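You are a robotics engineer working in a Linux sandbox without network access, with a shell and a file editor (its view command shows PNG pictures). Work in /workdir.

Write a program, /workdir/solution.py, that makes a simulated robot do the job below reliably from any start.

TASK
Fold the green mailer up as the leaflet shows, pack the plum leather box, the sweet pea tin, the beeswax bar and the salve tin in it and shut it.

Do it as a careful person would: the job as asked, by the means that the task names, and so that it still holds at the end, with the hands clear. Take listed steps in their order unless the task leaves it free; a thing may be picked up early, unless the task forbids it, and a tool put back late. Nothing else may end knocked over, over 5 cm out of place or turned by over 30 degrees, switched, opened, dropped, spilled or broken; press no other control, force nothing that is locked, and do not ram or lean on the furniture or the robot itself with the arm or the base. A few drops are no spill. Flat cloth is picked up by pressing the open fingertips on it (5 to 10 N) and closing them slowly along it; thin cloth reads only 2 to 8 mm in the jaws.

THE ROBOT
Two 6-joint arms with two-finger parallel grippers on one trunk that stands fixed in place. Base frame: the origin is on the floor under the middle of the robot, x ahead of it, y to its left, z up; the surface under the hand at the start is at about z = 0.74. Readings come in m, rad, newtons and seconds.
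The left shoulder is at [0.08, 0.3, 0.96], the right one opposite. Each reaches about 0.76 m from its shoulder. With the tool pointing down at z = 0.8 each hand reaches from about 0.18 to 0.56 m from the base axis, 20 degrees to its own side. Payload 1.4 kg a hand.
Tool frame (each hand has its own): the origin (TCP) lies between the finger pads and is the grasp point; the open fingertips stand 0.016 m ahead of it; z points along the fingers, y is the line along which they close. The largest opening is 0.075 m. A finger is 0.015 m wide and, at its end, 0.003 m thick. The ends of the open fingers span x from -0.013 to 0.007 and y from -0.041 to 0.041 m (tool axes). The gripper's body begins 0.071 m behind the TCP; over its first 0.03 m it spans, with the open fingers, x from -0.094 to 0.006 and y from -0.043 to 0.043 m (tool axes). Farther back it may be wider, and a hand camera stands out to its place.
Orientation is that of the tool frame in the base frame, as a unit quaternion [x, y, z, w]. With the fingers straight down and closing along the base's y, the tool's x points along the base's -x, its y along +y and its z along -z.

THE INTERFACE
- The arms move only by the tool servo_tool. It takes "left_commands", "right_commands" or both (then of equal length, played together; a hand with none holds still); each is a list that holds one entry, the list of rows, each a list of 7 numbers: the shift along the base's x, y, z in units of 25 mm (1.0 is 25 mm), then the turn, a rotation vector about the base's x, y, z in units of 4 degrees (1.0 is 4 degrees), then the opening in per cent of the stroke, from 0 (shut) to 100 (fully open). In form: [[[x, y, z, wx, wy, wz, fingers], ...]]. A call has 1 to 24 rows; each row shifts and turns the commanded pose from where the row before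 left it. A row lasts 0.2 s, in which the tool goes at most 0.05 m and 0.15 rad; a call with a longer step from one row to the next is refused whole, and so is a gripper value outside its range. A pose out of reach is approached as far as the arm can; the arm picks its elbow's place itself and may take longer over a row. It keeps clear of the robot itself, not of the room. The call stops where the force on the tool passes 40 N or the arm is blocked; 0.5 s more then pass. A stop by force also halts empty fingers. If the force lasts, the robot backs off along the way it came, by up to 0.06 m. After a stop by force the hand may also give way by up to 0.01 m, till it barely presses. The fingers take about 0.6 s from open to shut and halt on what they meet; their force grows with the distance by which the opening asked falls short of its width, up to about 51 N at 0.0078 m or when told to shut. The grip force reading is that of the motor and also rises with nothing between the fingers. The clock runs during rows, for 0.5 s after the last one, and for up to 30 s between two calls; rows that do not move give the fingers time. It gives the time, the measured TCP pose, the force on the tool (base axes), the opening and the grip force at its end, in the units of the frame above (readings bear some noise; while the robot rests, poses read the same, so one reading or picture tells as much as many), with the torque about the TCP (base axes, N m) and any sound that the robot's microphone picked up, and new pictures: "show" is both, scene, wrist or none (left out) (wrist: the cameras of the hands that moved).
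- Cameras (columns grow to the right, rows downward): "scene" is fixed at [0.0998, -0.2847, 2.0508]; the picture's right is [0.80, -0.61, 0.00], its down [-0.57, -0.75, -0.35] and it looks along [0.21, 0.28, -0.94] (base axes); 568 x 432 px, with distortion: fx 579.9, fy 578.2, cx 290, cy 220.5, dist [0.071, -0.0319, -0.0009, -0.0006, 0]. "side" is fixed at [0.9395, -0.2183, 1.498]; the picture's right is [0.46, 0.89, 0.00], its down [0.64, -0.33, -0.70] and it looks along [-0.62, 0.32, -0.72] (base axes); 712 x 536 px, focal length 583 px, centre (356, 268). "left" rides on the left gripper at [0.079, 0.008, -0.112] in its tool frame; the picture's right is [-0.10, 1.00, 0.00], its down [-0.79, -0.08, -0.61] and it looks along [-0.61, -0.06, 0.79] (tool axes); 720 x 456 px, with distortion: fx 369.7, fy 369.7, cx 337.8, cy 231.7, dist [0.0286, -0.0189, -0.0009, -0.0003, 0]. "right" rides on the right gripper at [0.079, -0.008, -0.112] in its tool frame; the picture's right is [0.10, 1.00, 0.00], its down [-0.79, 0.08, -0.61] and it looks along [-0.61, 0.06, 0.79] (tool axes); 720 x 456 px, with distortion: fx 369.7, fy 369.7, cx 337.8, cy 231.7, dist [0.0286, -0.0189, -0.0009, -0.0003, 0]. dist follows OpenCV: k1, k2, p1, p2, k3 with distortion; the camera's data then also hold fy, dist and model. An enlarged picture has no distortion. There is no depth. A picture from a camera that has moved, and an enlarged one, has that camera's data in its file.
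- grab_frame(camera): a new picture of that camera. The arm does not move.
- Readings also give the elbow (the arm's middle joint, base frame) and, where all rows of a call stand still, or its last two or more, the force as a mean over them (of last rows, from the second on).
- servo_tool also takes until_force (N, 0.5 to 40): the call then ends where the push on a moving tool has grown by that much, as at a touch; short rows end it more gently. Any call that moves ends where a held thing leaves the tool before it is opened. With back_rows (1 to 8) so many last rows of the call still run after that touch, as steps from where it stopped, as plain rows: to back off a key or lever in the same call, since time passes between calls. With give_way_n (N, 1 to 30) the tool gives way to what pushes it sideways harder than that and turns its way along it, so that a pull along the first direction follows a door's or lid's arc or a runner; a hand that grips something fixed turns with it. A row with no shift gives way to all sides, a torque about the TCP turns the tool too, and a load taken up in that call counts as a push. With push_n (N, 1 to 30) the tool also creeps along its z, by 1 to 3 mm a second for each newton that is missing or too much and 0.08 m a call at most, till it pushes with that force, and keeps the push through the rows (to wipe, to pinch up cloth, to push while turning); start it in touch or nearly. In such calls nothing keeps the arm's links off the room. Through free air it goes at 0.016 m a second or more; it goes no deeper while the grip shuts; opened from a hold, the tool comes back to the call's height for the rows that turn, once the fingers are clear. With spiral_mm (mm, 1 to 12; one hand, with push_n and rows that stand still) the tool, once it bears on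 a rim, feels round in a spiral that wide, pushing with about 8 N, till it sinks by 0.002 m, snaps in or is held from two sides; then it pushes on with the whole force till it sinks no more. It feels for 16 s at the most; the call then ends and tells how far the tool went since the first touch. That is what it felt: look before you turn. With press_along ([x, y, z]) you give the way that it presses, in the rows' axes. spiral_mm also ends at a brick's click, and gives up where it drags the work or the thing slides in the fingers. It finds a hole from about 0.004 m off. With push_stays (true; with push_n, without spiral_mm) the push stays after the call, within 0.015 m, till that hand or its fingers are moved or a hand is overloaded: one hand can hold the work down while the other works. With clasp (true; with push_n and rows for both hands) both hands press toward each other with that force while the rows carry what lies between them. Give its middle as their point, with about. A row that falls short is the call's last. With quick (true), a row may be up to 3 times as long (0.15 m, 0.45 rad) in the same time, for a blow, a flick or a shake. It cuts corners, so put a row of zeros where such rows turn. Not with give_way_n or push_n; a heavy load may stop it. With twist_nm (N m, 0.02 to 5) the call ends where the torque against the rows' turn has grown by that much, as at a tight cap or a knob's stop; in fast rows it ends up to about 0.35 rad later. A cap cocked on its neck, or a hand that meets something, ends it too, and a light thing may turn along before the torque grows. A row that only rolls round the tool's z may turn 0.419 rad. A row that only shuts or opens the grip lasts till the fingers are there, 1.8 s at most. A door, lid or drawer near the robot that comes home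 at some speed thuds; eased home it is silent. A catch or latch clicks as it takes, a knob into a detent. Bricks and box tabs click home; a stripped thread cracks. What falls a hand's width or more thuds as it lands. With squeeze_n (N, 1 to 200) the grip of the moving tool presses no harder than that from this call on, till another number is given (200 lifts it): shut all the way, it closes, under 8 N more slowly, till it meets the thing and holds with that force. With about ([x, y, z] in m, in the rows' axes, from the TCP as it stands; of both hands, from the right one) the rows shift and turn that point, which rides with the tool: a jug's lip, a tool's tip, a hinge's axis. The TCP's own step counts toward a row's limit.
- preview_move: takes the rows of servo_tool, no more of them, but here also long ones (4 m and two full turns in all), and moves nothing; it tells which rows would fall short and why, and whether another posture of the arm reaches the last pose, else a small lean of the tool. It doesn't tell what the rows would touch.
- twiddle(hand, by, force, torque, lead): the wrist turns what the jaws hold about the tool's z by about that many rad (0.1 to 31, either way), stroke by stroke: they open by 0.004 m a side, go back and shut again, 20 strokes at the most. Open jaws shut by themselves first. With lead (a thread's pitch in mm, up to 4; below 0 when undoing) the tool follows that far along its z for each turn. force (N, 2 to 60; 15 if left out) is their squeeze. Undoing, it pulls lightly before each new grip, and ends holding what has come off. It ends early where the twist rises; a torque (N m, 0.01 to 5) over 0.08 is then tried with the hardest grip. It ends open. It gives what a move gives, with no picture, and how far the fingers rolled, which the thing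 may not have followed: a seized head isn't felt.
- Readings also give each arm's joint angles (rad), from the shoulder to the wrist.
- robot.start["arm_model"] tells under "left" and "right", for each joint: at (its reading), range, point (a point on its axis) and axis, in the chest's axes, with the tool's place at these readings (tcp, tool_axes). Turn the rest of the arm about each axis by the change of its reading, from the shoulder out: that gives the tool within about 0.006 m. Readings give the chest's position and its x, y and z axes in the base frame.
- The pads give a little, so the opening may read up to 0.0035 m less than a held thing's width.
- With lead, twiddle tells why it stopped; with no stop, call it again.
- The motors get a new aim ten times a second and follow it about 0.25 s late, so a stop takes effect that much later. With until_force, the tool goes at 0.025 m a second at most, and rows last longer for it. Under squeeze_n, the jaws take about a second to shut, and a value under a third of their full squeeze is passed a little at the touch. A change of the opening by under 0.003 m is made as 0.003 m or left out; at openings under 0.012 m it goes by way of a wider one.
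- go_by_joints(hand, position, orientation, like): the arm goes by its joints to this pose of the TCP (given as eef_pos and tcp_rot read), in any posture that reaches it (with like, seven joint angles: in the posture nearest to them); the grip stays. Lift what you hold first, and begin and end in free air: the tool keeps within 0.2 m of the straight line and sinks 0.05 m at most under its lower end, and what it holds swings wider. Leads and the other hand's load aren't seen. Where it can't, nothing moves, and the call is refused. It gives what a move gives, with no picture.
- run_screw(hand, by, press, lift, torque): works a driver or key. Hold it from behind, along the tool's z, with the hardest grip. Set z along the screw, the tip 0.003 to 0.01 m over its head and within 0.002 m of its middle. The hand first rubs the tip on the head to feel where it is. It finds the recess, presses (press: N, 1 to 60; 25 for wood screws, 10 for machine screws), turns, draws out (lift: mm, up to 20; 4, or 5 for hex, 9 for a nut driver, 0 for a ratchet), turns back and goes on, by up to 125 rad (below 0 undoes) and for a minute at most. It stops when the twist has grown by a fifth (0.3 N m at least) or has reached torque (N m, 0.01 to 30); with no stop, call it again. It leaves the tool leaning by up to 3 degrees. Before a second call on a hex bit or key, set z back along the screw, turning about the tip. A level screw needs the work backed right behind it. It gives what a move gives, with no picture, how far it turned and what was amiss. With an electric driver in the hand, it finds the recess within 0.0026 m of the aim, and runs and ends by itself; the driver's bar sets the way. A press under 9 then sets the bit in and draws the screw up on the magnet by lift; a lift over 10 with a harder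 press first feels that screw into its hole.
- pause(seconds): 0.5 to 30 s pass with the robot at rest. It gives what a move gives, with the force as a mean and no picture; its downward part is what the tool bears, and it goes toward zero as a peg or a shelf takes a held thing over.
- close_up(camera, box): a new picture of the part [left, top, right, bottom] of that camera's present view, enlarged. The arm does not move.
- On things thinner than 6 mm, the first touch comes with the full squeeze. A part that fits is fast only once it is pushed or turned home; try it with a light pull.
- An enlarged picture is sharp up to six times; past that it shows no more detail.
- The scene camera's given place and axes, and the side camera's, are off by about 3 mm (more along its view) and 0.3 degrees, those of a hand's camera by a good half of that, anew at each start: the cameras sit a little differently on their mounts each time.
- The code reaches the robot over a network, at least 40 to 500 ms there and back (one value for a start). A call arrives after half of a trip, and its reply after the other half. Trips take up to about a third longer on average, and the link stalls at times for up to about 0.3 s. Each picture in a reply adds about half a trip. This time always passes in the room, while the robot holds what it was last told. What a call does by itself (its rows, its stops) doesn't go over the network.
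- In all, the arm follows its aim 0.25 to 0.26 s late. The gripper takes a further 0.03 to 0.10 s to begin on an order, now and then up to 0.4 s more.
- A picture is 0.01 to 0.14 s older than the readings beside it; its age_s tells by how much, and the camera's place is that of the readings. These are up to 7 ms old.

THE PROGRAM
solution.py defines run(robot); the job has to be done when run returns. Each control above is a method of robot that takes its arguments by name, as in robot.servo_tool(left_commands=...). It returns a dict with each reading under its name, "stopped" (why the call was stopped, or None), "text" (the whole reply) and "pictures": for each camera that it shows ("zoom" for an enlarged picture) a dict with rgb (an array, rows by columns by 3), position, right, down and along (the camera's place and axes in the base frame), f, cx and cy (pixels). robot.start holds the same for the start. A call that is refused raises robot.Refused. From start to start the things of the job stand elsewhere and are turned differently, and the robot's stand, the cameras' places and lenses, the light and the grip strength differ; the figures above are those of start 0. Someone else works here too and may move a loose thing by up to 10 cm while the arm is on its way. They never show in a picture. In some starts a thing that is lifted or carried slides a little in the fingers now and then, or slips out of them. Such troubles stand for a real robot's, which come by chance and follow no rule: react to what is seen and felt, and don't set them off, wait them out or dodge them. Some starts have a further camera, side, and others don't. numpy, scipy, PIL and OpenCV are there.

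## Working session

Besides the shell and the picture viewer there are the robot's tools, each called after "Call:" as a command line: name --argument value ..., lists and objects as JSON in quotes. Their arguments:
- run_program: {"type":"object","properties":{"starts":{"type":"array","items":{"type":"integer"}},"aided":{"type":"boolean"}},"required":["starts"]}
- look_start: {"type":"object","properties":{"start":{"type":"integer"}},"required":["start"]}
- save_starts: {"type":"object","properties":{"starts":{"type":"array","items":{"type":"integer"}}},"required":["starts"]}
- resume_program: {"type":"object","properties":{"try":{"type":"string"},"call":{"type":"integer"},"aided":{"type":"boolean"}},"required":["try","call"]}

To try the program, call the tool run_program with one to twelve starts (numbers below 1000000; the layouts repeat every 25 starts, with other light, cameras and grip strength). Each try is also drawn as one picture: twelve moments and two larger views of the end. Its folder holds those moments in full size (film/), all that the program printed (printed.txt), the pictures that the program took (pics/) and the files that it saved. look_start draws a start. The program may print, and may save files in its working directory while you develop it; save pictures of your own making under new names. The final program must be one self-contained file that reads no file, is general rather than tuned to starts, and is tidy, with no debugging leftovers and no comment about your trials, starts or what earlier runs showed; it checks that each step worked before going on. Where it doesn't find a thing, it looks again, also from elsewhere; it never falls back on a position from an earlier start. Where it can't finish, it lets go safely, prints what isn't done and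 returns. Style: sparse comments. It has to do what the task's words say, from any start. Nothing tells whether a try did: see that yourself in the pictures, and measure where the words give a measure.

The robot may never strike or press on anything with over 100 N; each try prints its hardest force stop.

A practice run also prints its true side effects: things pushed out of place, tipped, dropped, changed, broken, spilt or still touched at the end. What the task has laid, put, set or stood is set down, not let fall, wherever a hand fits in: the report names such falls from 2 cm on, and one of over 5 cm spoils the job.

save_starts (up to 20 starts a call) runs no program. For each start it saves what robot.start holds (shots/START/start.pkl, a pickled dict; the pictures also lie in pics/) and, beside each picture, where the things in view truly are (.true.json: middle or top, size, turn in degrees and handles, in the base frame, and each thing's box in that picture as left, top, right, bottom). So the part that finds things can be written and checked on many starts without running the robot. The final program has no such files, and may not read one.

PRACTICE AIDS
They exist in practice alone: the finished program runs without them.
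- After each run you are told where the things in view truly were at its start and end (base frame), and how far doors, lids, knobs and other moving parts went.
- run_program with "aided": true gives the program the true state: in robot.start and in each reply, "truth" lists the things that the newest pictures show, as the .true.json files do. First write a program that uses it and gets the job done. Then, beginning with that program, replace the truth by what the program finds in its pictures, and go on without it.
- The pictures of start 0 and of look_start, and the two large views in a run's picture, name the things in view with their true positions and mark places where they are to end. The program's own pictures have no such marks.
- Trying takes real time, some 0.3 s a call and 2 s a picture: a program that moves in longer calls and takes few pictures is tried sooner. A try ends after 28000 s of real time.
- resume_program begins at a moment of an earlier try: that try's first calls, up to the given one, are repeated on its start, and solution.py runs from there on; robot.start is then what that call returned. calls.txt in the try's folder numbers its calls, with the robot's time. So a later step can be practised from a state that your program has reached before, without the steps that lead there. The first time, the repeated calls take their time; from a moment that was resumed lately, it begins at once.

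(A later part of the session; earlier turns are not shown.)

```bash
cd /workdir; cat src/d_view.py src/f_sight.py
```

```text
CHEST = pose(p=(0, 0, 0.96))
CORNERS = np.array([[a, b, c] for a in (-1, 1) for b in (-1, 1) for c in (-1, 1)])


class View:
    """A picture with its camera, and its pixels sorted by colour."""

    def __init__(self, camera, picture, arm=None):
        axes = np.c_[picture['right'], picture['down'], picture['along']]
        self.camera, self.T = camera, pose(Rot.from_matrix(axes).as_matrix(), picture['position'])
        self.mount, self.q = (inv(joint_frames(camera, arm.q)[0]) @ self.T, arm.links) if arm else (self.T, None)
        self.f = np.array([picture['f'], picture.get('fy') or picture['f']])
        self.c = np.array([picture['cx'], picture['cy']]) - 0.5
        self.dist = np.zeros(5) if picture.get('dist') is None else np.array(picture['dist'], float)
        self.rgb = cv2.GaussianBlur(np.asarray(picture['rgb'], np.float32), (0, 0), 0.7)
        self.shape = self.rgb.shape[:2]
        r, g, b = cv2.split(self.rgb)
        self.tint = g - np.maximum(r, b)
        self.green = self.tint / (self.rgb.max(-1) + 12)
        self.hidden = np.zeros(self.shape, np.uint8)

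    def pixels(self, X):
        """Pixels of points given in the camera's frame."""
        z = np.maximum(X[..., 2], 0.004)
        x, y = X[..., 0] / z, X[..., 1] / z
        k1, k2, p1, p2, k3 = self.dist
        r2 = np.minimum(x * x + y * y, 1.8)
        g = 1 + r2 * (k1 + r2 * (k2 + r2 * k3))
        xy = np.stack([x * g + p1 * 2 * x * y + p2 * (r2 + 2 * x * x), y * g + p1 * (r2 + 2 * y * y) + p2 * 2 * x * y], -1)
        return xy * self.f + self.c

    def project(self, X):
        return self.pixels(apply(inv(self.T), X))

    def depth(self, X):
        return (X - self.T[:3, 3]) @ self.T[:3, 2]

    def sample(self, image, uv, outside=0):
        flat = np.ascontiguousarray(uv, np.float32).reshape(-1, 2)
        padded = np.resize(flat, (max(1, -(-len(flat) // 1000)), 1000, 2))
        got = cv2.remap(image, padded, None, cv2.INTER_LINEAR, borderMode=cv2.BORDER_CONSTANT, borderValue=outside)
        return got.reshape((-1,) + image.shape[2:])[:len(flat)].reshape(uv.shape[:-1] + image.shape[2:])

    def shows(self, uv):
        return self.sample(self.hidden, uv, 1) == 0

    def hide(self, balls, boxes):
        self.hidden[:] = 0
        if self.camera in HANDS:
            self.hidden[int(0.775 * self.shape[0]):] = 1
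        for X, radii in balls:
            for uv, z, r in zip(self.project(X), self.depth(X), radii):
                if z > r + 0.03 and np.abs(uv).max() < 3000:
                    cv2.circle(self.hidden, tuple(np.round(uv).astype(int)), int(self.f[0] * (1.15 * r + 0.003) / z), 1, -1)
        for T, half in boxes:
            X = apply(T, CORNERS * half)
            if self.depth(X).min() > 0.03:
                cv2.fillConvexPoly(self.hidden, cv2.convexHull(np.clip(self.project(X), -9e3, 9e3).astype(np.int32)), 1)
        self.greenness = cv2.resize(np.clip(self.green / 0.04 - 1, -1, 1) * (self.hidden == 0), None, fx=0.5, fy=0.5, interpolation=cv2.INTER_AREA)

    def cover(self, poses):
        """The green less the other colours within the panels' outlines, in square metres at one metre."""
        inside = np.zeros(self.greenness.shape, np.uint8)
        for name, T in poses.items():
            X = apply(inv(self.T) @ T, PANELS[name].corners)
            X = X[X[:, 2] > 0.03]
            if len(X) > 2:
                corners = np.clip(self.pixels(X) - 0.5, -4e3, 4e3) * 8
                cv2.fillConvexPoly(inside, cv2.convexHull(corners.astype(np.int32)), 1, shift=4)
        return self.greenness[inside > 0].sum() * 4 / self.f.prod()

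    def edges(self, poses, names):
        """For each panel: the points where its face should be seen to end, and the way out in the picture."""
        eye, found = self.T[:3, 3], []
        for name in names:
            panel, T = PANELS[name], poses[name]
            spots = panel.spots + CARD * EZ * (apply(inv(T), eye)[2] > 0)
            X, out = apply(T, spots), panel.normals @ T[:3, :3].T
            sight = eye - X
            sight /= np.linalg.norm(sight, axis=1)[:, None]
            uv, scale = self.project(X), self.f[0] / np.maximum(self.depth(X), 0.01)
            along = np.cross(T[:3, 2], out)
            t = self.project(X + 0.001 * along) - uv
            n = np.c_[t[:, 1], -t[:, 0]] / (np.linalg.norm(t, axis=1)[:, None] + 1e-9)
            n *= np.where(((self.project(X + 0.001 * out) - uv) * n).sum(1) < 0, -1, 1)[:, None]
            ok = (self.depth(X) > 0.04) & self.shows(uv) & (np.abs(sight @ T[:3, 2]) * scale > 70)
            across = np.cross(along, sight)
            across *= (np.sign((across * out).sum(1)) / (np.linalg.norm(across, axis=1) + 1e-9))[:, None]
            rim = np.abs((across @ T[:3, 2])) * CARD * scale * ((sight * out).sum(1) > 0) * panel.cut
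            found.append((name, spots[ok], X[ok], uv[ok], n[ok], across[ok] / scale[ok, None], rim[ok]))
        edges = []
        for name, spots, X, uv, n, pixel, rim in found:
            if len(X):
                front = first_hit(eye, np.r_[X - 2 * pixel, X + 2.5 * pixel], poses, name).reshape(2, -1)
                ok = (front.min(0) > 0.998) & ((rim > 1.3) | (front[1] == np.inf))
                edges.append((name, spots[ok], uv[ok], n[ok]))
        return edges

    def green_ends(self, uv, n, reach):
        """How far along n the nearest end of the green lies; nan where there is none within reach."""
        most = int(reach.max())
        offsets = np.arange(-most - 3, most + 4)
        line = uv[:, None] + offsets[:, None] * n[:, None]
        green, tint, clear = self.sample(self.green, line), self.sample(self.tint, line), self.shows(line)
        drop = tint[:, 2:-4] - tint[:, 4:-2]
        before, after = np.maximum(green[:, :-6], green[:, 1:-5]), np.minimum(green[:, 4:-2], green[:, 5:-1])
        good = (before > 0.06) & (after < 0.45 * before) & clear[:, :-6] & clear[:, 6:] & (drop > 3)
        good[:, 1:-1] &= (drop[:, 1:-1] >= drop[:, :-2]) & (drop[:, 1:-1] > drop[:, 2:])
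        good[:, [0, -1]] = False
        good &= np.abs(offsets[3:-3]) <= reach[:, None]
        k = np.clip(np.where(good, np.abs(offsets[3:-3]), 1e3).argmin(1), 1, 2 * most - 1)
        a, b, c = (drop[np.arange(len(k)), k + d] for d in (-1, 0, 1))
        return np.where(good.any(1), offsets[k + 3] + 0.5 * (a - c) / np.minimum(a - 2 * b + c, -1e-6), np.nan)


def twists(axes, points):
    return np.c_[axes, np.cross(points, axes)]


def slides(axes):
    return np.c_[np.zeros((len(axes), 3)), axes]


def nudge(T, d):
    return T @ pose(rot(d[3:], 1), d[:3])


class Belief:
    """What is known of the joints' offsets, the cameras' places, the mailer's place and its fold angles."""

    def __init__(self):
        def mount(shift, turn):
            return [shift / 1000] * 3 + [rad(turn)] * 3

        parts = {'place': [0.015, 0.015, rad(3)], 'scene': mount(5, 0.3), 'side': mount(5, 0.3), 'trunk': mm(5, 3, 3, 3, 5, 25)}
        for hand in HANDS:
            parts.update({hand + ' joints': mm(20, 8, 10, 32, 30, 50), hand: mount(1.7, 0.2), hand + ' play': mount(0.6, 0.14)})
        parts.update({name: [rad(0.1)] for name in FOLDS})
        ends = np.cumsum([len(part) for part in parts.values()])
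        self.at = {name: slice(end - len(part), end) for (name, part), end in zip(parts.items(), ends)}
        self.first = np.concatenate(list(parts.values()))
        self.x, self.P = np.zeros(ends[-1]), np.diag(self.first ** 2)
        self['trunk'][:] = mm(0, 1, -3, 0, -24, 0)
        for hand in HANDS:
            self[hand + ' joints'][:] = mm(0, 10, -6, 0, 0, 0)

    def __getitem__(self, name):
        return self.x[self.at[name]]

    def set(self, name, value, sigma):
        at = self.at[name]
        self.x[at], self.P[at], self.P[:, at] = value, 0, 0
        self.P[at, at] = np.diag(np.broadcast_to(np.square(sigma), at.stop - at.start))

    def loosen(self, name, sigma):
        at = self.at[name]
        self.P[at, at] += np.diag(np.broadcast_to(np.square(sigma), at.stop - at.start))

    def doubt(self, name):
        return np.sqrt(np.diag(self.P)[self.at[name]])

    @property
    def M(self):
        x, y, yaw = self['place']
        return pose(rot(EZ, yaw), (x, y, TABLE_Z))

    @property
    def angles(self):
        return {name: float(deg(self[name][0])) for name in FOLDS}

    def poses(self, changes=None):
        return panel_poses(self.M, {**self.angles, **(changes or {})})

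    @property
    def trunk(self):
        return nudge(CHEST, self['trunk']) @ inv(CHEST)

    def tool(self, hand, q):
        return self.trunk @ joint_frames(hand, q + self[hand + ' joints'])[0]

    def joints(self, hand, T):
        return solve_joints(hand, inv(self.trunk) @ T) - self[hand + ' joints']

    def aim(self, view):
        """Put the view's camera where it is believed to be; returns how each unknown moves the world in it."""
        camera, moves = view.camera, np.zeros((len(self.x), 6))
        if camera in HANDS:
            T, points, axes = joint_frames(camera, view.q + self[camera + ' joints'])
            view.T = nudge(self.trunk @ T @ view.mount, self[camera] + self[camera + ' play'])
            moves[self.at[camera + ' joints']] = -twists(axes @ self.trunk[:3, :3].T, apply(self.trunk, points))
            moves[self.at['trunk']] = -np.r_[slides(np.eye(3)), twists(np.eye(3), CHEST[:3, 3])]
        else:
            view.T = nudge(view.mount, self[camera])
        axes = view.T[:3, :3].T
        for name in (camera, camera + ' play'):
            if name in self.at:
                moves[self.at[name]] = -np.r_[slides(axes), twists(axes, view.T[:3, 3])]
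        moves[self.at['place']] = np.r_[slides([EX, EY]), twists([EZ], self.M[:3, 3])]
        return moves

    def rows(self, view, moves, poses, name, spots, n):
        X = apply(poses[name], spots)
        uv = view.project(X)
        slope = np.stack([((view.project(X + 1e-4 * e) - uv) * n).sum(1) / 1e-4 for e in np.eye(3)], 1)
        moves = moves.copy()
        for fold in PANELS[name].chain:
            T = poses[fold]
            moves[self.at[fold]] = twists([T[:3, :3] @ PANELS[fold].axis], apply(T, PANELS[fold].point))
        return np.c_[np.cross(X, slope), slope] @ moves.T, np.hypot(0.6, 0.0004 * np.linalg.norm(slope, axis=1))

    def fit(self, views, schedule=(1, 0.7, 0.5, 0.3, 0.17, 0.08, 0, 0)):
        """Fit all unknowns to the card's edges; returns for each panel how many were expected and found."""
        for hand in HANDS:
            self.set(hand + ' play', 0, self.first[self.at[hand + ' play']])
        prior, root = self.x.copy(), np.linalg.cholesky(self.P + 1e-14 * np.eye(len(self.x)))
        H, u = np.eye(len(prior)), np.zeros(len(prior))
        for share in schedule:
            poses, parts, tally = self.poses(), [], {name: np.zeros(2) for name in PANELS}
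            for view in views:
                moves = self.aim(view)
                for name, spots, uv, n in view.edges(poses, PANELS):
                    if len(spots):
                        J, noise = self.rows(view, moves, poses, name, spots, n)
                        J = J @ root
                        reach = np.clip(2.5 * share * np.linalg.norm(J, axis=1), 2 + 2 * noise, 55)
                        off = view.green_ends(uv, n, reach)
                        ok = np.isfinite(off)
                        tally[name] += len(ok), (np.abs(off[ok]) < 2.5 * noise[ok]).sum()
                        parts.append((J[ok], off[ok], np.maximum(noise, reach / 5)[ok]))
            if not parts:
                break
            J, off, scale = (np.concatenate(part) for part in zip(*parts))
            step = np.zeros(len(u))
            for _ in range(6):
                w = 0.25 / (scale ** 2 + (off - J @ step) ** 2)
                H = J.T @ (w[:, None] * J) + np.eye(len(u))
                step = np.linalg.solve(H, J.T @ (w * off) - u)
            u += step
            self.x = prior + root @ u
        self.P = root @ np.linalg.solve(H, root.T)
        for view in views:
            self.aim(view)
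        return tally

    def probes(self, view):
        """Points that should look green (+1) and points round them that should not (-1), in the mailer's frame."""
        poses = self.poses()
        inner = [apply(poses[name], (panel.spots - 0.008 * panel.normals)[::4]) for name, panel in PANELS.items() if 'top' not in name]
        outer = [apply(poses[name], (panel.spots + 0.012 * panel.normals)[::3]) for name, panel in PANELS.items()]
        inner, outer = np.concatenate(inner), np.concatenate(outer)
        outer = outer[first_hit(view.T[:3, 3], outer, poses) == np.inf]
        weights = np.r_[np.full(len(inner), 1 / len(inner)), np.full(len(outer), -1 / max(len(outer), 1))]
        return apply(inv(self.M), np.r_[inner, outer]), weights

    def search(self, views, span, turn):
        """Move the mailer to where its shape covers the green best; returns how well, from -1 to 1."""
        for step in (0.016, 0.004):
            shifts = np.arange(-span, span + 1e-6, step)
            shifts = np.stack(np.meshgrid(shifts, shifts, [0]), -1).reshape(-1, 1, 3)
            turns = steps(-turn, turn, 5 * step)
            score, seen = np.zeros((2, len(turns), len(shifts)))
            for view in views:
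                X, weights = self.probes(view)
                for k, angle in enumerate(turns):
                    uv = view.project(apply(self.M @ pose(rot(EZ, angle)), X) + shifts)
                    score[k] += view.sample(view.greenness, uv / 2) @ weights
                    seen[k] += view.shows(uv) @ np.abs(weights)
            k, best = np.unravel_index((score / np.sqrt(seen + 0.3)).argmax(), score.shape)
            self.x[self.at['place']] += (*shifts[best, 0, :2], turns[k])
            span, turn = step, 5 * step
        self.set('place', self['place'].copy(), (0.005, 0.005, 0.025))
        return score[k, best] / (seen[k, best] + 0.1)

    def support(self, views, changes):
        """How well the pictures bear these fold angles out, by outline and by edges."""
        names = [name for name, panel in PANELS.items() if set(changes) & set(panel.chain)]
        poses, score = self.poses(changes), 0
        for view in views:
            score += view.cover(poses) * max(view.depth(self.M[:3, 3]), 0.15) ** 2 / 3e-5
            edges = view.edges(poses, names)
            if sum(len(edge[1]) for edge in edges):
                X = np.concatenate([apply(poses[name], spots) for name, spots, _, _ in edges])
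                uv, n = (np.concatenate([edge[k] for edge in edges]) for k in (2, 3))
                reach = 2 + 0.0025 * view.f[0] / view.depth(X)
                off = np.nan_to_num(view.green_ends(uv, n, reach), nan=99)
                score += (np.maximum(1 - (off / reach) ** 2, 0) - 0.3).sum()
        return score

    def scan(self, views, fold):
        """Set a fold to the angle that the pictures bear out best."""
        now, doubt = deg(self[fold][0]), max(deg(self.doubt(fold)[0]), 2)

        def best(angles):
            return max(angles, key=lambda angle: self.support(views, {fold: angle}) - 2.5 * np.log1p(((angle - now) / doubt) ** 2 / 2))

        rough = best([now, *steps(max(now - 70, -30), min(now + 50, 130), 4)])
        self.set(fold, rad(best(rough + np.arange(-3, 4))), rad(min(doubt, 3)))

    def refit(self, views, folds=()):
        """Fit, with a search for these folds' angles and for whatever is not seen where it should be."""
        for name in FOLDS:
            self.loosen(name, rad(np.clip(abs(self.angles[name]) / 8, 0.3, 2)))
        self.loosen('place', (0.001, 0.001, 0.005))
        for fold in folds:
            self.scan(views, fold)
        for span in (0.016, 0.128, None):
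            x, P = self.x.copy(), self.P.copy()
            tally = self.fit(views)
            lost = [name for name in FOLDS if poor(sum(tally[other] for other in FOLDS if name in PANELS[other].chain))]
            astray = poor(sum(count for name, count in tally.items() if abs(sum(self.angles[fold] for fold in PANELS[name].chain)) < 4))
            if not span or len(views) < 2 or not astray and (span > 0.1 or not lost):
                return tally
            self.x, self.P = x, P
            for view in views:
                self.aim(view)
            if astray:
                self.search(views, span, 4 * span)
            for fold in lost:
                self.scan(views, fold)


def poor(count):
    return count[1] < 0.55 * count[0] - 2


class Sight(Rig):
    """Keeps the belief up to date from pictures."""

    def __init__(self, robot):
        super().__init__(robot)
        self.things, self.cargo, self.fixed, self.home = {}, {}, {}, None
        self.bounds = mm(280, 280, 440)

    def view(self, camera, picture):
        view = View(camera, picture, self.arms.get(camera))
        self.belief.aim(view)
        balls = [body(hand, arm.links + self.belief[hand + ' joints'], arm.gap, FINE) for hand, arm in self.arms.items()]
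        view.hide([(apply(self.belief.trunk, X[0]), radii) for X, radii in balls], STAND[:1] + list(self.things.values()))
        return view

    def grab(self, camera):
        return self.view(camera, self.call('grab_frame', camera=camera)['pictures'][camera])

    def zoom(self, camera, points):
        """An enlarged view of these points by a fixed camera."""
        whole = self.fixed[camera]
        uv, size = whole.project(points), np.array(whole.shape[::-1])
        half = np.clip((np.ptp(uv, axis=0) / size).max() + 0.06, 0.17, 1) * size / 2
        middle = np.clip((uv.min(0) + uv.max(0)) / 2, half, size - half)
        box = [int(v) for v in (*(middle - half), *(middle + half))]
        return self.view(camera, self.call('close_up', camera=camera, box=box)['pictures']['zoom'])

    def outline(self):
        return np.concatenate([apply(T, PANELS[name].spots[::6]) for name, T in self.belief.poses().items()])

    def look(self, cameras=None, folds=()):
        """Refit the mailer to new pictures, after a search over the angles of the folds named."""
        views = [self.grab(camera) if camera in HANDS else self.zoom(camera, self.outline())
                 for camera in cameras or (*self.fixed, *HANDS)]
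        return self.belief.refit(views, folds)
```

```bash
cd /workdir; cat src/e_motion.py src/x_base.py src/k_job.py
```

```text
FLEX, BACKLASH = mm(1.3, 1.3, 1.3, 9, 14, 10), mm(2.7, 0.7, 0, 2.2, 1.8, 1.8)
FRICTION, FRICTION_RISE = mm(6.3, 9.5, 1, 9, 9, 9), mm(1.5, 1.6, 3.5, 6, 9, 6)
WRIST_LAG = np.array([0, 0, 0, 0.8, 0.8, 0.8])


def loads(hand, q, push, contact=TIP):
    """Torque on each joint from the arm's weight and from the fingertips' push."""
    T, points, axes = joint_frames(hand, q)
    masses = ((1.4, points[1:3].mean(0), 2), (1.0, points[2:4].mean(0), 3), (0.45, points[4], 4), (0.9, apply(T, (-0.03, 0, -0.09)), 6))
    weight = sum(9.81 * mass * np.cross(centre - points, axes)[:, 2] * (np.arange(6) < joints) for mass, centre, joints in masses)
    return weight - give(hand, q, push, contact) * STIFFNESS


def slack(load, way):
    """How far each link stands from where its motor reads."""
    return FLEX * load + BACKLASH * np.clip(4 * load - way * np.maximum(1 - np.abs(4 * load), 0), -1, 1)


class Aim:
    """A wanted true tool pose, with the jaws' opening and the force that the fingertips are to exert."""

    def __init__(self, T, gap=None, push=(0, 0, 0), rows=0.01):
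        self.T, self.gap, self.push, self.rows = T, gap, np.array(push, float), rows


class Arm:
    """Turns wanted poses into commands that allow for the joints' offsets, friction and softness."""

    contact = TIP

    def __init__(self, hand, reading, belief):
        self.hand, self.belief = hand, belief
        self.read(reading)
        self.restart(STROKE)

    def read(self, reading):
        self.q = np.delete(reading[self.hand + '_joint angles'], 2)
        self.gap = reading[self.hand + '_finger_gap']
        self.force = np.array(reading[self.hand + '_ft_force'])

    def restart(self, gap):
        self.way, self.trim, self.push = np.zeros(6), np.zeros(6), np.zeros(3)
        self.wanted, self.path = self.q, self.links
        self.sent, self.aim = joint_frames(self.hand, self.q)[0], Aim(self.T, gap)

    @property
    def links(self):
        return self.q + slack(loads(self.hand, self.q, self.push, self.contact), self.way)

    @property
    def T(self):
        return self.belief.tool(self.hand, self.links)

    def command(self, aim):
        """The joint angles that are wanted, and those to be asked for."""
        q = self.belief.joints(self.hand, aim.T)
        moved, load = q - self.path, loads(self.hand, q, aim.push, self.contact)
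        self.way = np.clip(self.way + moved / 0.002, -1, 1)
        self.trim = self.trim * np.exp(-np.abs(moved) / 0.03)
        self.path, self.wanted, self.aim, self.push = q, q - slack(load, self.way), aim, aim.push
        return q, self.wanted + self.way * (FRICTION + FRICTION_RISE * np.abs(load)) + self.trim + give(self.hand, q, aim.push, self.contact)

    def correct(self):
        """Lean on each joint that has stuck short of its place."""
        miss = self.wanted - self.q
        off = np.abs(miss) > np.array([1.5, 1.5, 1.5, 3, 3, 8]) / 1000
        turned = off & (np.sign(miss) != self.way)
        self.trim = np.where(turned, 0, self.trim + off * np.clip(miss, -0.012, 0.012))
        self.way = np.where(off, np.sign(miss), self.way)

    def follow(self, aims):
        """The poses to ask for, with a lead for the wrist, which lags behind the other joints."""
        first = self.path
        path, asked = (np.array(part) for part in zip(*map(self.command, aims)))
        path = np.vstack([first, path, path[-1]])
        asked += WRIST_LAG * (path[2:] - path[:-2]) / 2
        return joint_frames(self.hand, np.clip(asked, Q_MIN + 0.01, Q_MAX - 0.01))[0]

    def rows_to(self, T, gap, n):
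        rows, self.sent = [row(self.sent, T, gap, n)] * n, T
        return rows


def row(A, B, gap, parts=1):
    shift, turn = (B[:3, 3] - A[:3, 3]) / 0.025, deg(rotvec(B[:3, :3] @ A[:3, :3].T)) / 4
    return [float(v) for v in (*shift / parts, *turn / parts, np.clip(100 * gap / STROKE, 0, 100))]


def spread(last, path, step, turn):
    """One aim a row along a list of aims, at an even pace."""
    aims = [last]
    for aim in path:
        aims.append(Aim(aim.T, aims[-1].gap if aim.gap is None else aim.gap, aim.push, aim.rows))
    lengths = [max(d / step, a / turn, np.linalg.norm(A.push - B.push) / 8, B.rows)
               for A, B in zip(aims, aims[1:]) for d, a in [distance(A.T, B.T)]]
    marks = np.r_[0, np.cumsum(lengths)]

    def at(share):
        k = min(np.searchsorted(marks, share * marks[-1] - 1e-9), len(lengths))
        A, B, t = aims[k - 1], aims[k], (share * marks[-1] - marks[k - 1]) / lengths[k - 1]
        return Aim(between(A.T, B.T, t), A.gap + t * (B.gap - A.gap), A.push + t * (B.push - A.push))

    return marks[-1], at


class Rig:
    def __init__(self, robot):
        self.robot, self.belief, self.clicks = robot, Belief(), 0
        self.arms = {hand: Arm(hand, robot.start, self.belief) for hand in HANDS}

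    def call(self, control, **arguments):
        reply = getattr(self.robot, control)(**arguments)
        self.clicks += ''.join(re.findall('heard:.*', reply['text'])).count('click')
        if 'left_joint angles' in reply:
            for arm in self.arms.values():
                arm.read(reply)
        return reply

    def move(self, paths, step=0.025, turn=0.11, rest=0, carrying=False, **options):
        """Take the hands together along their lists of aims."""
        saved = {hand: dict(vars(arm)) for hand, arm in self.arms.items()}
        paths = {hand: spread(self.arms[hand].aim, path, step, turn) for hand, path in paths.items()}
        count = int(np.ceil(max(length for length, _ in paths.values())))
        aims = {hand: [at(min(k / count, 1)) for k in range(1, count + rest + 2)] for hand, (_, at) in paths.items()}
        asked = {hand: self.arms[hand].follow(aims[hand]) for hand in paths}
        rows, sent, gaps = self.cut_up(asked, {hand: [aim.gap for aim in aims[hand]] for hand in paths})
        if not self.allowed(sent, saved):
            for hand, arm in self.arms.items():
                vars(arm).update(saved[hand])
            raise Failure('the arms would come too near each other')
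        done = 0
        while done < len(sent['left']):
            reply = self.call('servo_tool', **{hand + '_commands': [r[done:done + 24]] for hand, r in rows.items()}, **options)
            if not carrying and 'left the tool' in (reply['stopped'] or ''):
                done = min(done + int(re.search(r'\d+', reply['stopped'])[0]), len(sent['left']) - 1)
                for hand in paths:
                    self.arms[hand].sent = joint_frames(hand, self.arms[hand].q)[0]
                rows, sent, gaps = self.cut_up({hand: sent[hand][done:] for hand in paths}, {hand: gaps[hand][done:] for hand in paths})
                done = 0
            elif reply['stopped'] or 'out of reach' in reply['text']:
                for hand in paths:
                    self.realign(hand, reply['stopped'])
                raise Stopped(f"a hand was held up ({reply['stopped'] or 'out of reach'})")
            else:
                done += 24

    def cut_up(self, asked, gaps):
        """Rows that are short enough, with the poses and openings that they lead to."""
        rows, sent, openings = {hand: [] for hand in asked}, {hand: [] for hand in HANDS}, {hand: [] for hand in asked}
        for k in range(max(map(len, asked.values()))):
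            n = int(np.ceil(max(max(d / 0.049, a / 0.148, 1) for hand in asked for d, a in [distance(self.arms[hand].sent, asked[hand][k])])))
            for hand in asked:
                rows[hand] += self.arms[hand].rows_to(asked[hand][k], gaps[hand][k], n)
                openings[hand] += [gaps[hand][k]] * n
            for hand, arm in self.arms.items():
                sent[hand] += [arm.sent] * n
        return rows, {hand: np.array(poses) for hand, poses in sent.items()}, openings

    def allowed(self, sent, saved):
        """Where the way is tight, ask the robot whether it would follow it."""
        balls = {hand: body(hand, solve_joints(hand, poses), self.arms[hand].aim.gap, COARSE) for hand, poses in sent.items()}
        room = apart(*balls.values())
        for X, radii in balls.values():
            room = np.minimum(room, stand_room(X, radii))
        tight = [k for k in np.argsort(room)[:8] if room[k] < 0.012]
        if not tight:
            return True
        rows = {}
        for hand, poses in sent.items():
            picked = [saved[hand]['sent'], *poses[sorted({*tight, *range(0, max(tight), len(poses) // 15 + 1)})]]
            rows[hand + '_commands'] = [[row(A, B, self.arms[hand].aim.gap) for A, B in zip(picked, picked[1:])]]
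        return 'fall short' not in self.call('preview_move', **rows)['text']

    def realign(self, hand, stopped):
        arm = self.arms[hand]
        T = joint_frames(hand, arm.q)[0]
        if not stopped:
            with suppress(self.robot.Refused):
                self.call('go_by_joints', hand=hand, position=T[:3, 3].tolist(),
                          orientation=Rot.from_matrix(T[:3, :3]).as_quat().tolist())
        arm.restart(arm.aim.gap)
        arm.sent = T

    def settle(self, hands, within=0.002, tries=2):
        for _ in range(tries):
            late = [hand for hand in hands if distance(self.arms[hand].T, self.arms[hand].aim.T)[0] > within]
            if not late:
                return
            for hand in late:
                self.arms[hand].correct()
            self.move({hand: [self.arms[hand].aim] for hand in late})


import pickle, os, time, traceback
np.set_printoptions(suppress=True, precision=3, linewidth=200)
LOG = open('log.txt', 'w')
def log(*a):
    print(*a, file=LOG, flush=True)
SHORT = lambda k: k.replace('left ', 'L').replace('right ', 'R').replace(' wall', '').replace('wall ', '').replace('lid wing', 'wing').replace('front ear', 'fe').replace('back ear', 'be').replace('lid tuck', 'tuck').replace(' flap', '')
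LONG = {SHORT(n): n for n in FOLDS}
ITEM_NAMES = ('plum leather box', 'sweet pea tin', 'beeswax bar', 'salve tin')
def tool(down, across):
    z = unit(down); x = unit(np.asarray(across, float) - z * (z @ across))
    return np.c_[x, np.cross(z, x), z]
class _P(pickle.Pickler):
    def persistent_id(s, o):
        if isinstance(o, type) and globals().get(o.__name__) is o: return o.__name__
class _U(pickle.Unpickler):
    def persistent_load(s, n): return globals()[n]
class X(Job):
    cheat = stepwise = False; fresh = ()
    def __init__(s, robot):
        s.n = 0; s.fing = {}; s.ang = {}; s.data = []; s.t = 0; s.trueM = None; s.true = {}; s.seen = set()
        super().__init__(robot)
        s.note(robot.start); log('wall clock', time.strftime('%X'))
    def note(s, r):
        for t in r.get('truth') or []:
            s.true[t['name']] = t
            if 'now' in t and t['name'].startswith('green'): s.ang[SHORT(t['name'][13:])] = t['now']; s.seen.add(SHORT(t['name'][13:]))
            if t['name'] == 'green mailer': s.trueM = pose(rot(EZ, rad(t['yaw'] + 90)), t['centre'][:2] + [.74]); s.tilt = t['tilt']; s.truez = t['centre'][2]
    def true_things(s):
        for n in ITEM_NAMES:
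            if n in s.true: t = s.true[n]; s.things[n] = pose(rot(EZ, rad(t['yaw'])), t['centre']), np.array(t['size']) / 2
    def show_truth(s, tag, belief=True):
        if s.trueM is None:
            log('  ', tag, s.n, f'{s.t:.0f}s', s.belief['place'], ' '.join(f'{SHORT(k)}:{v:.0f}' for k, v in s.belief.angles.items() if abs(v) > .6)); return
        b = s.belief.angles
        log('  ', tag, s.n, f'{s.t:.0f}s', 'dM', (apply(inv(s.M), s.trueM[:3, 3])[:2] * 1000).round(1).tolist(), round(deg(rotvec(s.trueM[:3, :3] @ s.M[:3, :3].T))[2], 1), f'tilt{s.tilt}' if s.tilt else '',
            ' '.join(f"{k}:{v:.0f}{'' if k in s.seen else '?'}" + (f'({b[LONG[k]]:.0f})' if k in LONG and abs(b[LONG[k]] - v) > 1.5 else '') for k, v in sorted(s.ang.items()) if abs(v) > .6 or k in LONG and abs(b[LONG[k]]) > 1.5))
        s.fresh, s.seen = s.seen, set()
    def adopt(s):
        s.belief.set('place', (*s.trueM[:2, 3], heading(s.trueM)), [1e-3, 1e-3, .01])
        for k, v in s.ang.items():
            if k in LONG and (k in s.fresh or not s.cheat): s.belief.set(LONG[k], rad(v), .01)
    def look(s, cameras=None, folds=()):
        tally = super().look(cameras, folds)
        s.show_truth('LOOK ' + str(sum(tally.values()).astype(int).tolist()))
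        if s.cheat: s.adopt()
        return tally
    def report(s):
        s.zoom('side' if 'side' in s.fixed else 'scene', s.outline()); s.show_truth('MID')
        for h, a in s.arms.items():
            if np.abs(a.aim.push).max() > .5 and a.aim.push[2] > -10:
                d = solve_joints(h, a.sent) - a.q
                fr = FRICTION + FRICTION_RISE * np.abs(loads(h, a.q, a.push)); tau = STIFFNESS * (d - a.way * fr); J = np.array([give(h, a.q, e) * STIFFNESS for e in np.eye(3)]); w = 1 / (STIFFNESS * fr)
                F = np.linalg.lstsq(J.T * w[:, None], tau * w, rcond=None)[0]
                log('      force', h, (F @ s.M[:3, :3]).round(1), 'ff', (a.aim.push @ s.M[:3, :3]).round(1))
    M = property(lambda s: s.belief.M)
    def checkpoint(s, name):
        d = dict(s.__dict__); d.pop('robot'); d['data'] = []
        _P(open(f'ck_{name}.pkl', 'wb')).dump(d); log('CHECKPOINT', name, s.n, f't={s.t}', time.strftime('%X'), f'cpu {time.process_time():.0f}')
    @classmethod
    def restore(c, robot, f):
        s = c.__new__(c); s.__dict__.update(_U(open('/workdir/runs/' + f, 'rb')).load()); s.robot = robot; s.n0 = s.n
        for k, v in dict(cargo={}, clicks=0, home=s.M, bounds=mm(280, 280, 440)).items(): s.__dict__.setdefault(k, v)
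        return s
    def rewind(s, run, n):
        s.n = n; s.note(s.robot.start)
        for h, a in s.arms.items():
            a.read(s.robot.start)
            D = [d for d in pickle.load(open(f'/workdir/runs/{run}/data.pkl', 'rb')) if d['h'] == h and d['n'] <= n]
            if D:
                d = D[-1]; a.restart(d['rows'][-1][6] * STROKE / 100); a.way, a.push = d['way'], d['push']; a.path = a.links
                a.aim = Aim(a.T, a.aim.gap, a.push); a.sent = joint_frames(h, d['cmd'])[0]
    def call(s, control, **k):
        before = {h: a.q.copy() for h, a in s.arms.items()}
        s.n += 1
        r = super().call(control, **k); s.t = r.get('time', s.t); s.note(r)
        if control == 'servo_tool':
            extra = [l[:150] for l in r['text'].split('\n') if not l.startswith(('time', 'left_', 'right_', 'chest', 'left joints', 'right joints', 'truth', 'stopped')) and l]
            log(s.n, f'{s.t:.0f}s', *[f"{h[0]} {s.tip(h).round().astype(int).tolist()} e{((a.T[:3,3]-a.aim.T[:3,3])@s.M[:3,:3]*1000).round(0).astype(int).tolist()} F{a.force.round().astype(int).tolist()} g{a.gap*1000:.0f}" for h, a in s.arms.items() if h + '_commands' in k], (r['stopped'] or '')[:90], extra or '')
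            for h, a in s.arms.items():
                if h + '_commands' in k:
                    s.data.append(dict(n=s.n, h=h, q=a.q, before=before[h], cmd=solve_joints(h, a.sent), wanted=a.wanted, way=a.way, push=a.aim.push, rows=k[h + '_commands'][0], F=a.force))
            pickle.dump(s.data, open('data.pkl', 'wb'))
        return r
    def tip(s, h):
        return (apply(inv(s.M) @ s.arms[h].T, (0, s.fing.get(h, 0) * s.arms[h].gap / 2, .016)) * 1000).round(1)
    def at(s, p, R, f=0, gap=.075, push=(0, 0, 0)):
        a = Aim(s.M @ pose(R, np.array(p) / 1000 - R @ np.array([0, f * gap / 2, .016])), gap, s.M[:3, :3] @ push); a.f = f
        return a
    def go(s, left=None, right=None, settle=False, **k):
        P = {h: v if isinstance(v, list) else [v] for h, v in (('left', left), ('right', right)) if v is not None}
        for h, v in P.items():
            for a in v:
                s.fing[h] = getattr(a, 'f', 0)
                if joint_room(solve_joints(h, a.T)) < .02: log('   TIGHT', h, solve_joints(h, a.T))
        r = s.move(P, **k)
        if settle: s.settle(P)
        return r
def guard(f):
    def run(robot):
        try: f(robot)
        except Exception:
            log(traceback.format_exc()[-900:])
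        log('END', time.strftime('%X'), f'cpu {time.process_time():.0f}')
    return run


class Job(Packer):
    def find_mailer(self, views):
        belief = self.belief
        belief.set('place', (0.38, 0, 0), belief.first[belief.at['place']])
        if belief.search(views, 0.208, rad(45)) < 0.4:
            return False
        seen, found = sum(belief.fit(views).values())
        return found > max(40, 0.5 * seen)

    def lookouts(self, turn, lean, height, aside):
        """Clear poses from which the hands' cameras see the blank."""
        middle, space, aims = apply(self.belief.M, (0.03, 0, 0)), self.space(), {}
        for hand, s in SIDE.items():
            R = rot(EZ, -s * rad(turn)) @ DOWN @ rot(EY, rad(lean[0])) @ rot(EX, s * rad(lean[1]))
            wanted = middle + 0.11 * R[:, 0] * (1, 1, 0) + (0, s * aside, height)
            offsets = np.array(list(product(steps(-0.1, 0.1, 0.025), s * steps(0, 0.12, 0.03), (0, 0.03))))
            T = pose(R, wanted + offsets)
            cost = space.cost(hand, T, SPAN, 0.012) + 1e3 * (s * (T[:, 1, 3] - middle[1] / 2) < 0.12)
            aims[hand] = Aim(T[(cost + 100 * np.linalg.norm(offsets, axis=1)).argmin()], SPAN)
            space = space.beside(hand, aims[hand].T, SPAN)
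        return aims

    def survey(self):
        pictures = self.robot.start['pictures']
        self.fixed = {camera: self.view(camera, pictures[camera]) for camera in ('scene', 'side') if camera in pictures}
        if not self.find_mailer([self.fixed['scene']]):
            self.move({hand: [Aim(shifted(arm.T, 0.03 * EZ)), PARKED[hand]] for hand, arm in self.arms.items()})
            if not self.find_mailer([self.grab(camera) for camera in self.fixed]):
                raise Failure('the flat mailer was not found')
        else:
            self.belief.fit([self.view(camera, picture) for camera, picture in pictures.items() if camera != 'scene'])
        self.home = self.belief.M
        for arm in self.arms.values():
            arm.aim = Aim(arm.T, STROKE)
        for lookout in ((100, (10, 10), 0.1, 0.06), (30, (0, -14), 0.13, 0.08), (85, (-12, 0), 0.08, 0.03)):
            self.arrange(self.lookouts(*lookout))
            self.look(HANDS)
```

```bash
cd /workdir; sed -n 1,300p src/g_work.py
```

```text
def facing(z, x):
    z = unit(z)
    x = unit(x - z * (z @ x))
    return np.c_[x, np.cross(z, x), z]


def by_tip(R, point, tip=TIP):
    return pose(R, point - R @ tip)


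def upright(most):
    return ORIENTATIONS[-ORIENTATIONS[:, 2, 2] > np.cos(rad(most))]


def crease(fold, angle, rest):
    """About the torque that holds a crease at this angle."""
    return PANELS[fold].length * (0.75 + angle / 400) * min((angle - rest) / (12 + 0.8 * max(rest, 0)), 1)


def rest_after(angle):
    return 0.58 * (angle - 12)


DIRECTIONS = np.array([unit(d) for d in product((-1, -0.4, 0, 0.4, 1), repeat=3) if max(map(abs, d)) == 1])
HOLD, CLAMP, BRIDGE, SQUEEZE, SPAN = 20, 14, 22, 28, 0.07
ROUTES = ((0.02, 12), (0.008, 150), (0.002, 150))
# Rolling a side: angles of its two top creases, the fingertip's place on the inner wall, tilt, push, drag, the outer finger's place.
ROLL = ((23, 9, 36, 11, 2, 0.5, 200), (30, 9, 26, 11, 3, 1, 200), (55, 9, 24, 11, 3.6, 0.5, 200), (80, 10, 24, 12, 4.3, 0.5, 200),
        (95, 18, 24, 12, 4.6, 1, 132), (93, 42, 29, 9, 4.3, 2, 126), (92, 62, 38, 4, 3.5, 2, 118), (90, 77, 46, 0, 3, 2, 115),
        (90, 84, 49, 0, 1, 1, 114))
STEPWISE = False
SIDES = {hand: [f'{hand} {name}' for name in ('outer', 'top', 'inner')] for hand in HANDS}
HOLDING = np.array([rot(EZ, rad(turn)) @ DOWN @ rot(EY, rad(lean)) for turn in range(0, 360, 30) for lean in (-12, 0, 12, 24)])
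PARKED = {hand: Aim(pose(facing(-EZ, np.array([-0.5, s, 0])), (0.31, 0.3 * s, 0.93)), 0.04) for hand, s in SIDE.items()}


class Plan:
    """A stroke of one hand from a free entry on, with the pose in which the other hand holds the mailer down."""

    def __init__(self, cost, hand, entry, path, hold=None):
        self.cost, self.hand, self.entry, self.path, self.hold = cost, hand, entry, path, hold


class Key:
    """A moment of a stroke across a crease. The fingertip's place and its push are given outward and up."""

    def __init__(self, state, tip, tilt, gap, push):
        self.state, self.tip, self.tilt, self.gap, self.push = state, np.array(tip), tilt, gap, push


def best_plan(plans, what, good=10):
    found = []
    for plan in filter(None, plans):
        found.append(plan)
        if plan.cost < good:
            break
    if not found:
        raise Failure(f'no hand can get at the {what}')
    return min(found, key=lambda plan: plan.cost)


class Hands(Sight):
    """Travel through free space, and holding the mailer down."""

    holding, firm, way_out = None, False, None

    def fences(self):
        """Boxes round the leaflet and the neighbouring workplace; an item that lies there shows that they end sooner."""
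        for T, _ in self.things.values():
            x, y, _ = apply(inv(self.home), T[:3, 3])
            if x > 0.26 and abs(y) > 0.12:
                self.bounds[int(y > 0)] = min(self.bounds[int(y > 0)], abs(y) - 0.07)
            self.bounds[2] = max(self.bounds[2], 0.075 - y)
        right, left, far = self.bounds
        return [(self.home @ pose(rot(EY, rad(27)), (0.335, 0, 0)) @ pose(p=(0.1, (left - right) / 2, 0.1)), np.array([0.1, (left + right) / 2, 0.26])),
                (self.home @ pose(p=(0.1, -0.2 - far, 0)), mm(400, 200, 150))]

    def space(self, changes=None, without=()):
        panels = {name: T for name, T in self.belief.poses(changes).items() if name not in without}
        return Space(panels, self.fences() + [box for name, box in self.things.items() if name not in without], self.cargo)

    def grips(self, hand):
        return self.holding == hand and self.firm

    def hold(self, hand, way_out, firm=True):
        self.let_go()
        self.holding, self.way_out, self.firm = hand, way_out, firm

    def room(self, hand, changes=None, without=(), alone=False):
        """The space of a working hand, beside the other one where that grips a wall or is to be parked."""
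        other, space = OTHER[hand], self.space(changes, without)
        aim = self.arms[other].aim if self.grips(other) else PARKED[other] if alone else None
        return space.beside(other, aim.T, aim.gap, aim.push) if aim else space

    def ways(self, goals):
        """Clear ways for the hands, taken in the order given, or None."""
        now, ways, alone = {hand: arm.aim for hand, arm in self.arms.items()}, {}, self.space()
        for hand, goal in goals.items():
            other, gap = now[OTHER[hand]], goal.gap
            space = alone.beside(OTHER[hand], other.T, other.gap, other.push)
            if space.cost(hand, goal.T[None], gap)[0] > alone.cost(hand, goal.T[None], gap)[0] + TIGHT:
                return None
            gaps = {now[hand].gap, gap}
            way = next(filter(None, (route(hand, now[hand].T, goal.T, gaps, space, *ask) for ask in ROUTES)), None)
            if not way:
                return None
            near = sum(space.cost(hand, np.array(way), max(gaps), extra) > 30 for extra in (0.018, 0.035))
            pace = 0.45 + 0.45 * np.max([np.pad(near, 2)[k:k + len(way)] for k in (1, 2, 3)], 0)
            ways[hand] = [Aim(T, gap if k > len(way) // 3 else now[hand].gap, rows=pace[k]) for k, T in enumerate(way)] + [goal]
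            now[hand] = goal
        return ways

    def together(self, ways):
        balls = []
        for hand, way in ways.items():
            at = spread(self.arms[hand].aim, way, 0.045, 0.135)[1]
            balls.append(body(hand, solve_joints(hand, np.array([at(t).T for t in np.arange(1, 20) / 20])), STROKE, COARSE))
        return apart(*balls).min() > ARM_MARGIN

    def arrange(self, goals, last=False):
        """Bring the hands to these aims through free space."""
        goals = {hand: goal for hand, goal in goals.items()
                 if max(*distance(self.arms[hand].aim.T, goal.T), abs(self.arms[hand].aim.gap - goal.gap)) > 1e-4}
        if not goals:
            return
        if self.holding in goals:
            self.let_go()
        ways = self.ways(goals) or len(goals) > 1 and self.ways(dict(reversed(goals.items())))
        if not ways:
            if last:
                raise Failure('there is no clear way for the hands')
            self.arrange({hand: PARKED[hand] for hand in HANDS if hand in goals or not self.grips(hand)}, True)
            return self.arrange(goals, True)
        for batch in [ways] if len(ways) > 1 and self.together(ways) else [dict([way]) for way in ways.items()]:
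            self.move(batch, 0.045, 0.135, carrying=bool(self.cargo))

    def way_off(self, hand, T, gap, space):
        """The nearest free pose to which a hand gets straight from where it touches."""
        lengths = np.arange(0.007, 0.08, 0.007)
        poses = pose(p=DIRECTIONS[:, None] * lengths[:, None]) @ T
        pierced = space.pierced(hand, np.concatenate([[[T]] * len(poses), poses], 1), gap)
        best = np.argsort(space.cost(hand, poses[:, 1], gap, 0.009) + 1e4 * pierced[:, 3])[:36]
        poses = poses[best]
        cost = space.cost(hand, poses.reshape(-1, 4, 4), gap, 0.009).reshape(poses.shape[:2]) + 1e4 * pierced[best]
        total = np.cumsum(cost, 1) / 4 + 6 * cost + 400 * lengths + 3 * (poses[:, -1:, :3, 3] - T[:3, 3]) @ T[:3, 2] / lengths[-1]
        return poses[:, 2:].reshape(-1, 4, 4)[total[:, 2:].argmin()]

    def holder(self, hand, names, spaces, points, pushes):
        """The best pose in which an open hand holds the mailer down against these pushes, its lack of room and its drawbacks."""
        M, poses = self.belief.M, self.belief.poses()
        grid = np.array([(x, y, CARD) for x in np.arange(-0.05, 0.26, 0.025) for y in np.arange(-0.224, 0.23, 0.032)])
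        T = M @ by_tip(HOLDING[None], grid[:, None]).reshape(-1, 4, 4)
        if self.holding == hand:
            T = np.r_[T, [self.arms[hand].aim.T]]
        for jaw in (1, -1):
            tips = T[:, :3] @ (0, jaw * SPAN / 2, TIP[2], 1)
            T = T[np.min([PANELS[name].beyond(apply(inv(poses[name]), tips)[:, :2]) for name in names], 0) < -0.009]
        twist = np.abs(np.cross(T[:, None, :3, 3] - points, pushes)[..., 2]).max(1)
        wish = (twist / 0.12) ** 2 + (deg(np.arccos(-T[:, 2, 2])) / 8) ** 2 + 4 * np.any(T != self.arms[hand].aim.T, (1, 2))
        strokes = np.stack([pose(p=0.03 * EZ) @ T] + [T] * len(spaces), 1)
        best, worst = choose(hand, strokes, [Station(spaces[0], SPAN)] + [Station(space, SPAN, -HOLD * EZ) for space in spaces], wish)
        return T[best], worst, wish[best]

    def held(self, cost, hand, entry, path, states, supports=('floor',)):
        """The plan for a stroke through these states with a hold by the other hand, or None."""
        if self.grips(OTHER[hand]):
            return Plan(cost, hand, entry, path)
        spaces = [self.space(state).beside(hand, aim.T, aim.gap, aim.push) for state, aim in zip(states, path)]
        points, pushes = np.array([apply(aim.T, TIP) for aim in path]), np.array([aim.push for aim in path])
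        hold, tight, drawback = self.holder(OTHER[hand], supports, spaces, points, pushes)
        log('   plan', hand, round(cost), round(tight), round(drawback, 1), (apply(inv(self.belief.M), hold[:3, 3]) * 1000).round())
        return Plan(cost + tight + drawback, hand, entry, path, hold) if tight < TIGHT else None

    def begin(self, plan, force=HOLD):
        """Go to the plan's entry, hold the mailer down, look from close by and move the plan to where the mailer is seen."""
        other, before, goals = OTHER[plan.hand], self.belief.M, {plan.hand: plan.entry}
        if plan.hold is None:
            if not self.grips(other):
                goals = {other: PARKED[other], **goals}
        elif self.holding != other or np.any(plan.hold != self.arms[other].aim.T):
            goals[other] = Aim(shifted(plan.hold, 0.03 * EZ), SPAN)
        self.arrange(goals)
        if plan.hold is not None and self.holding != other:
            self.arrange({other: Aim(shifted(plan.hold, 0.03 * EZ), SPAN)})
            self.move({other: [Aim(shifted(plan.hold, 0.009 * EZ))]}, 0.012)
            self.touch({other: [Aim(plan.hold), Aim(plan.hold, SPAN, -2 * EZ, 3), Aim(plan.hold, SPAN, -force * EZ)]})
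            self.hold(other, 0.03 * EZ, False)
        self.look([plan.hand])
        change = self.belief.M @ inv(before)
        return [Aim(change @ aim.T, aim.gap, change[:3, :3] @ aim.push) for aim in plan.path]

    def touch(self, paths):
        """A slow move into contact; a force stop at the first touch is no harm."""
        try:
            self.move(paths, 0.003)
        except Stopped:
            self.move(paths, 0.002)

    def let_go(self):
        hand = self.holding
        if hand:
            T, self.holding = self.arms[hand].aim.T, None
            if self.arms[hand].aim.gap < 0.005:
                self.move({hand: [Aim(T, push=-EZ / 2)]})
                self.arms[hand].contact = TIP
                self.move({hand: [Aim(T, min(self.arms[hand].gap + 0.024, STROKE))]}, squeeze_n=200)
                self.move({hand: [Aim(shifted(T, self.way_out))]}, 0.018)
            else:
                self.move({hand: [Aim(T, push=-2 * EZ), Aim(shifted(T, 0.005 * EZ), rows=1.5), Aim(shifted(T, self.way_out))]}, 0.02)
            self.arms[hand].contact = TIP

    def creased(self, state):
        for fold, angle in state.items():
            self.belief.set(fold, max(self.belief[fold][0], rad(rest_after(angle))), rad(4 + angle / 25))


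class Work(Hands):
    """The strokes that fold the card."""

    def edge_keys(self, fold, name, spot, way, finger, angles, force, depth, tilt, gap, bend=()):
        """Keys that push a panel's edge up; force, depth, tilt and gap are tables over the angle."""
        keys, start, sunk = [], angles[0], None
        for angle in angles:
            state = {fold: angle, **{other: max(self.belief.angles[other], min(0.8 * (angle - start), most)) for other, most in zip(bend, (24, 11))}}
            edge = apply(panel_poses(np.eye(4), {**self.belief.angles, **state})[name], spot)
            u, z, sunk = edge @ way, edge[2], min(edge[2], 0.015) if sunk is None else sunk
            push, deep, lean, wide = (np.interp(angle, *table) for table in (force, depth, tilt, gap))
            need = crease(fold, angle, start)
            lift = max((need - push * z) / max(u - PANELS[fold].point @ way, 0.01), -0.3 * push)
            deep, lean = max(deep / 1000, sunk), rad(lean)
            u += (finger < 0) * (0.003 + 0.107 * deep) - deep * np.sin(lean)
            keys.append(Key(state, (u, max(z - deep * np.cos(lean), 0)), deg(lean), wide / 1000, (-push, lift)))
        return keys

    def plan_across(self, hand, way, finger, keys, places, leans, touched, supports=('floor',), signs=(1, -1)):
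        """The best stroke through the keys by the outer (1) or the inner (-1) finger.

        Places along the crease and pairs of first and last sideways leans come with what each costs."""
        M, first = self.belief.M, keys[0]
        out, along = M[:3, :3] @ way, M[:3, :3] @ np.cross(EZ, way)
        keys = [Key(first.state, first.tip + offset, first.tilt, first.gap, (0, 0)) for offset in ((0.011, 0.035), (0.011, 0))] + keys
        shares = np.clip((np.array([max(key.state.values()) + sum(key.state.values()) for key in keys]) - 50) / 90, 0, 1)
        strokes, wish = [], []
        for (place, dislike), sign, (start, end, strain) in product(places, signs, leans):
            strokes.append([])
            wish.append(dislike + strain)
            for key, share in zip(keys, shares):
                lean = start + share * (end - start)
                R = rot(along, rad(key.tilt)) @ rot(out, rad(lean)) @ facing(-EZ, sign * along)
                tip = TIP + (0.006 * np.clip(-sign * lean / 4, -1, 1) * (1 - share), finger * sign * key.gap / 2, 0)
                strokes[-1].append(by_tip(R, M[:3, 3] + key.tip[0] * out + place * along + key.tip[1] * EZ, tip))
        pushes = [key.push[0] * out + key.push[1] * EZ for key in keys]
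        stations = [Station(self.room(hand, key.state, touched * (k > 1)), key.gap, push) for k, (key, push) in enumerate(zip(keys, pushes))]
        best, worst = choose(hand, np.array(strokes), stations, wish)
        log('   across', hand, round(worst), round(wish[best], 1), str(list(product(places, signs, leans))[best]).replace('np.float64', ''))
        if worst < TIGHT:
            entry, *path = (Aim(T, key.gap, push) for T, key, push in zip(strokes[best], keys, pushes))
            return self.held(worst + wish[best], hand, entry, path, [key.state for key in keys[1:]], supports)

    def meet(self, plan, force=HOLD):
        """Set a finger against the edge; returns the rest of the stroke, moved to where the edge was felt."""
        hand, (beside, edge, *arc) = plan.hand, self.begin(plan, force)
        out = unit(beside.T[:3, 3] - edge.T[:3, 3])
        down = -2 * EZ * (apply(beside.T, TIP)[2] < TABLE_Z + 0.006)
        self.move({hand: [Aim(shifted(beside.T, 0.008 * EZ))]}, 0.012)
        self.settle([hand], 0.004)
        self.touch({hand: [Aim(beside.T, push=down)]})
        if not down.any():
            return [edge, *arc]
        self.move({hand: [Aim(edge.T, push=0.75 * down), Aim(edge.T, push=edge.push + down / 2)]}, 0.005)
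        miss = self.arms[hand].T[:3, 3] - edge.T[:3, 3]
        log('   miss', (miss @ self.belief.M[:3, :3] * 1000).round(1))
        if abs(miss @ out) < 0.011:
            return [Aim(shifted(aim.T, miss), aim.gap, aim.push) for aim in arc]

    def leave(self, hand, out):
        T = self.arms[hand].aim.T
        self.move({hand: [Aim(shifted(T, d * out + h * EZ)) for d, h in ((0.003, 0), (0.014, 0.012), (0.014, 0.03))]}, 0.015)

    def plan_pry(self, hand, wall):
        ear, way = f'{hand} {wall} ear', SIDE[hand] * EY
        keys = self.edge_keys(ear, ear, 0.1666 * way, way, 1, steps(0, 44, 9), ((0, 44), (5, 4.4)), ([0], [0]), ([0], [5]), ([0], [50]))
        places = [(SIDE[hand] * PANELS[wall].axis[1] * x, 0) for x in mm(88, 96, 104)]
        return self.plan_across(hand, way, 1, keys, places, [(a, a, (a / 3) ** 2) for a in range(-12, 13, 4)], [ear], ('floor', wall))

    def pry(self, plan):
        """Lift a flat panel by the friction of a finger pad against its edge."""
        arc = self.meet(plan)
        if arc and STEPWISE:
            for aim in arc:
                self.move({plan.hand: [aim]}, 0.009)
                self.report()
        elif arc:
            self.move({plan.hand: arc}, 0.009)
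            self.report()
        self.leave(plan.hand, SIDE[plan.hand] * self.belief.M[:3, 1])

    def plan_grip(self, hand):
```

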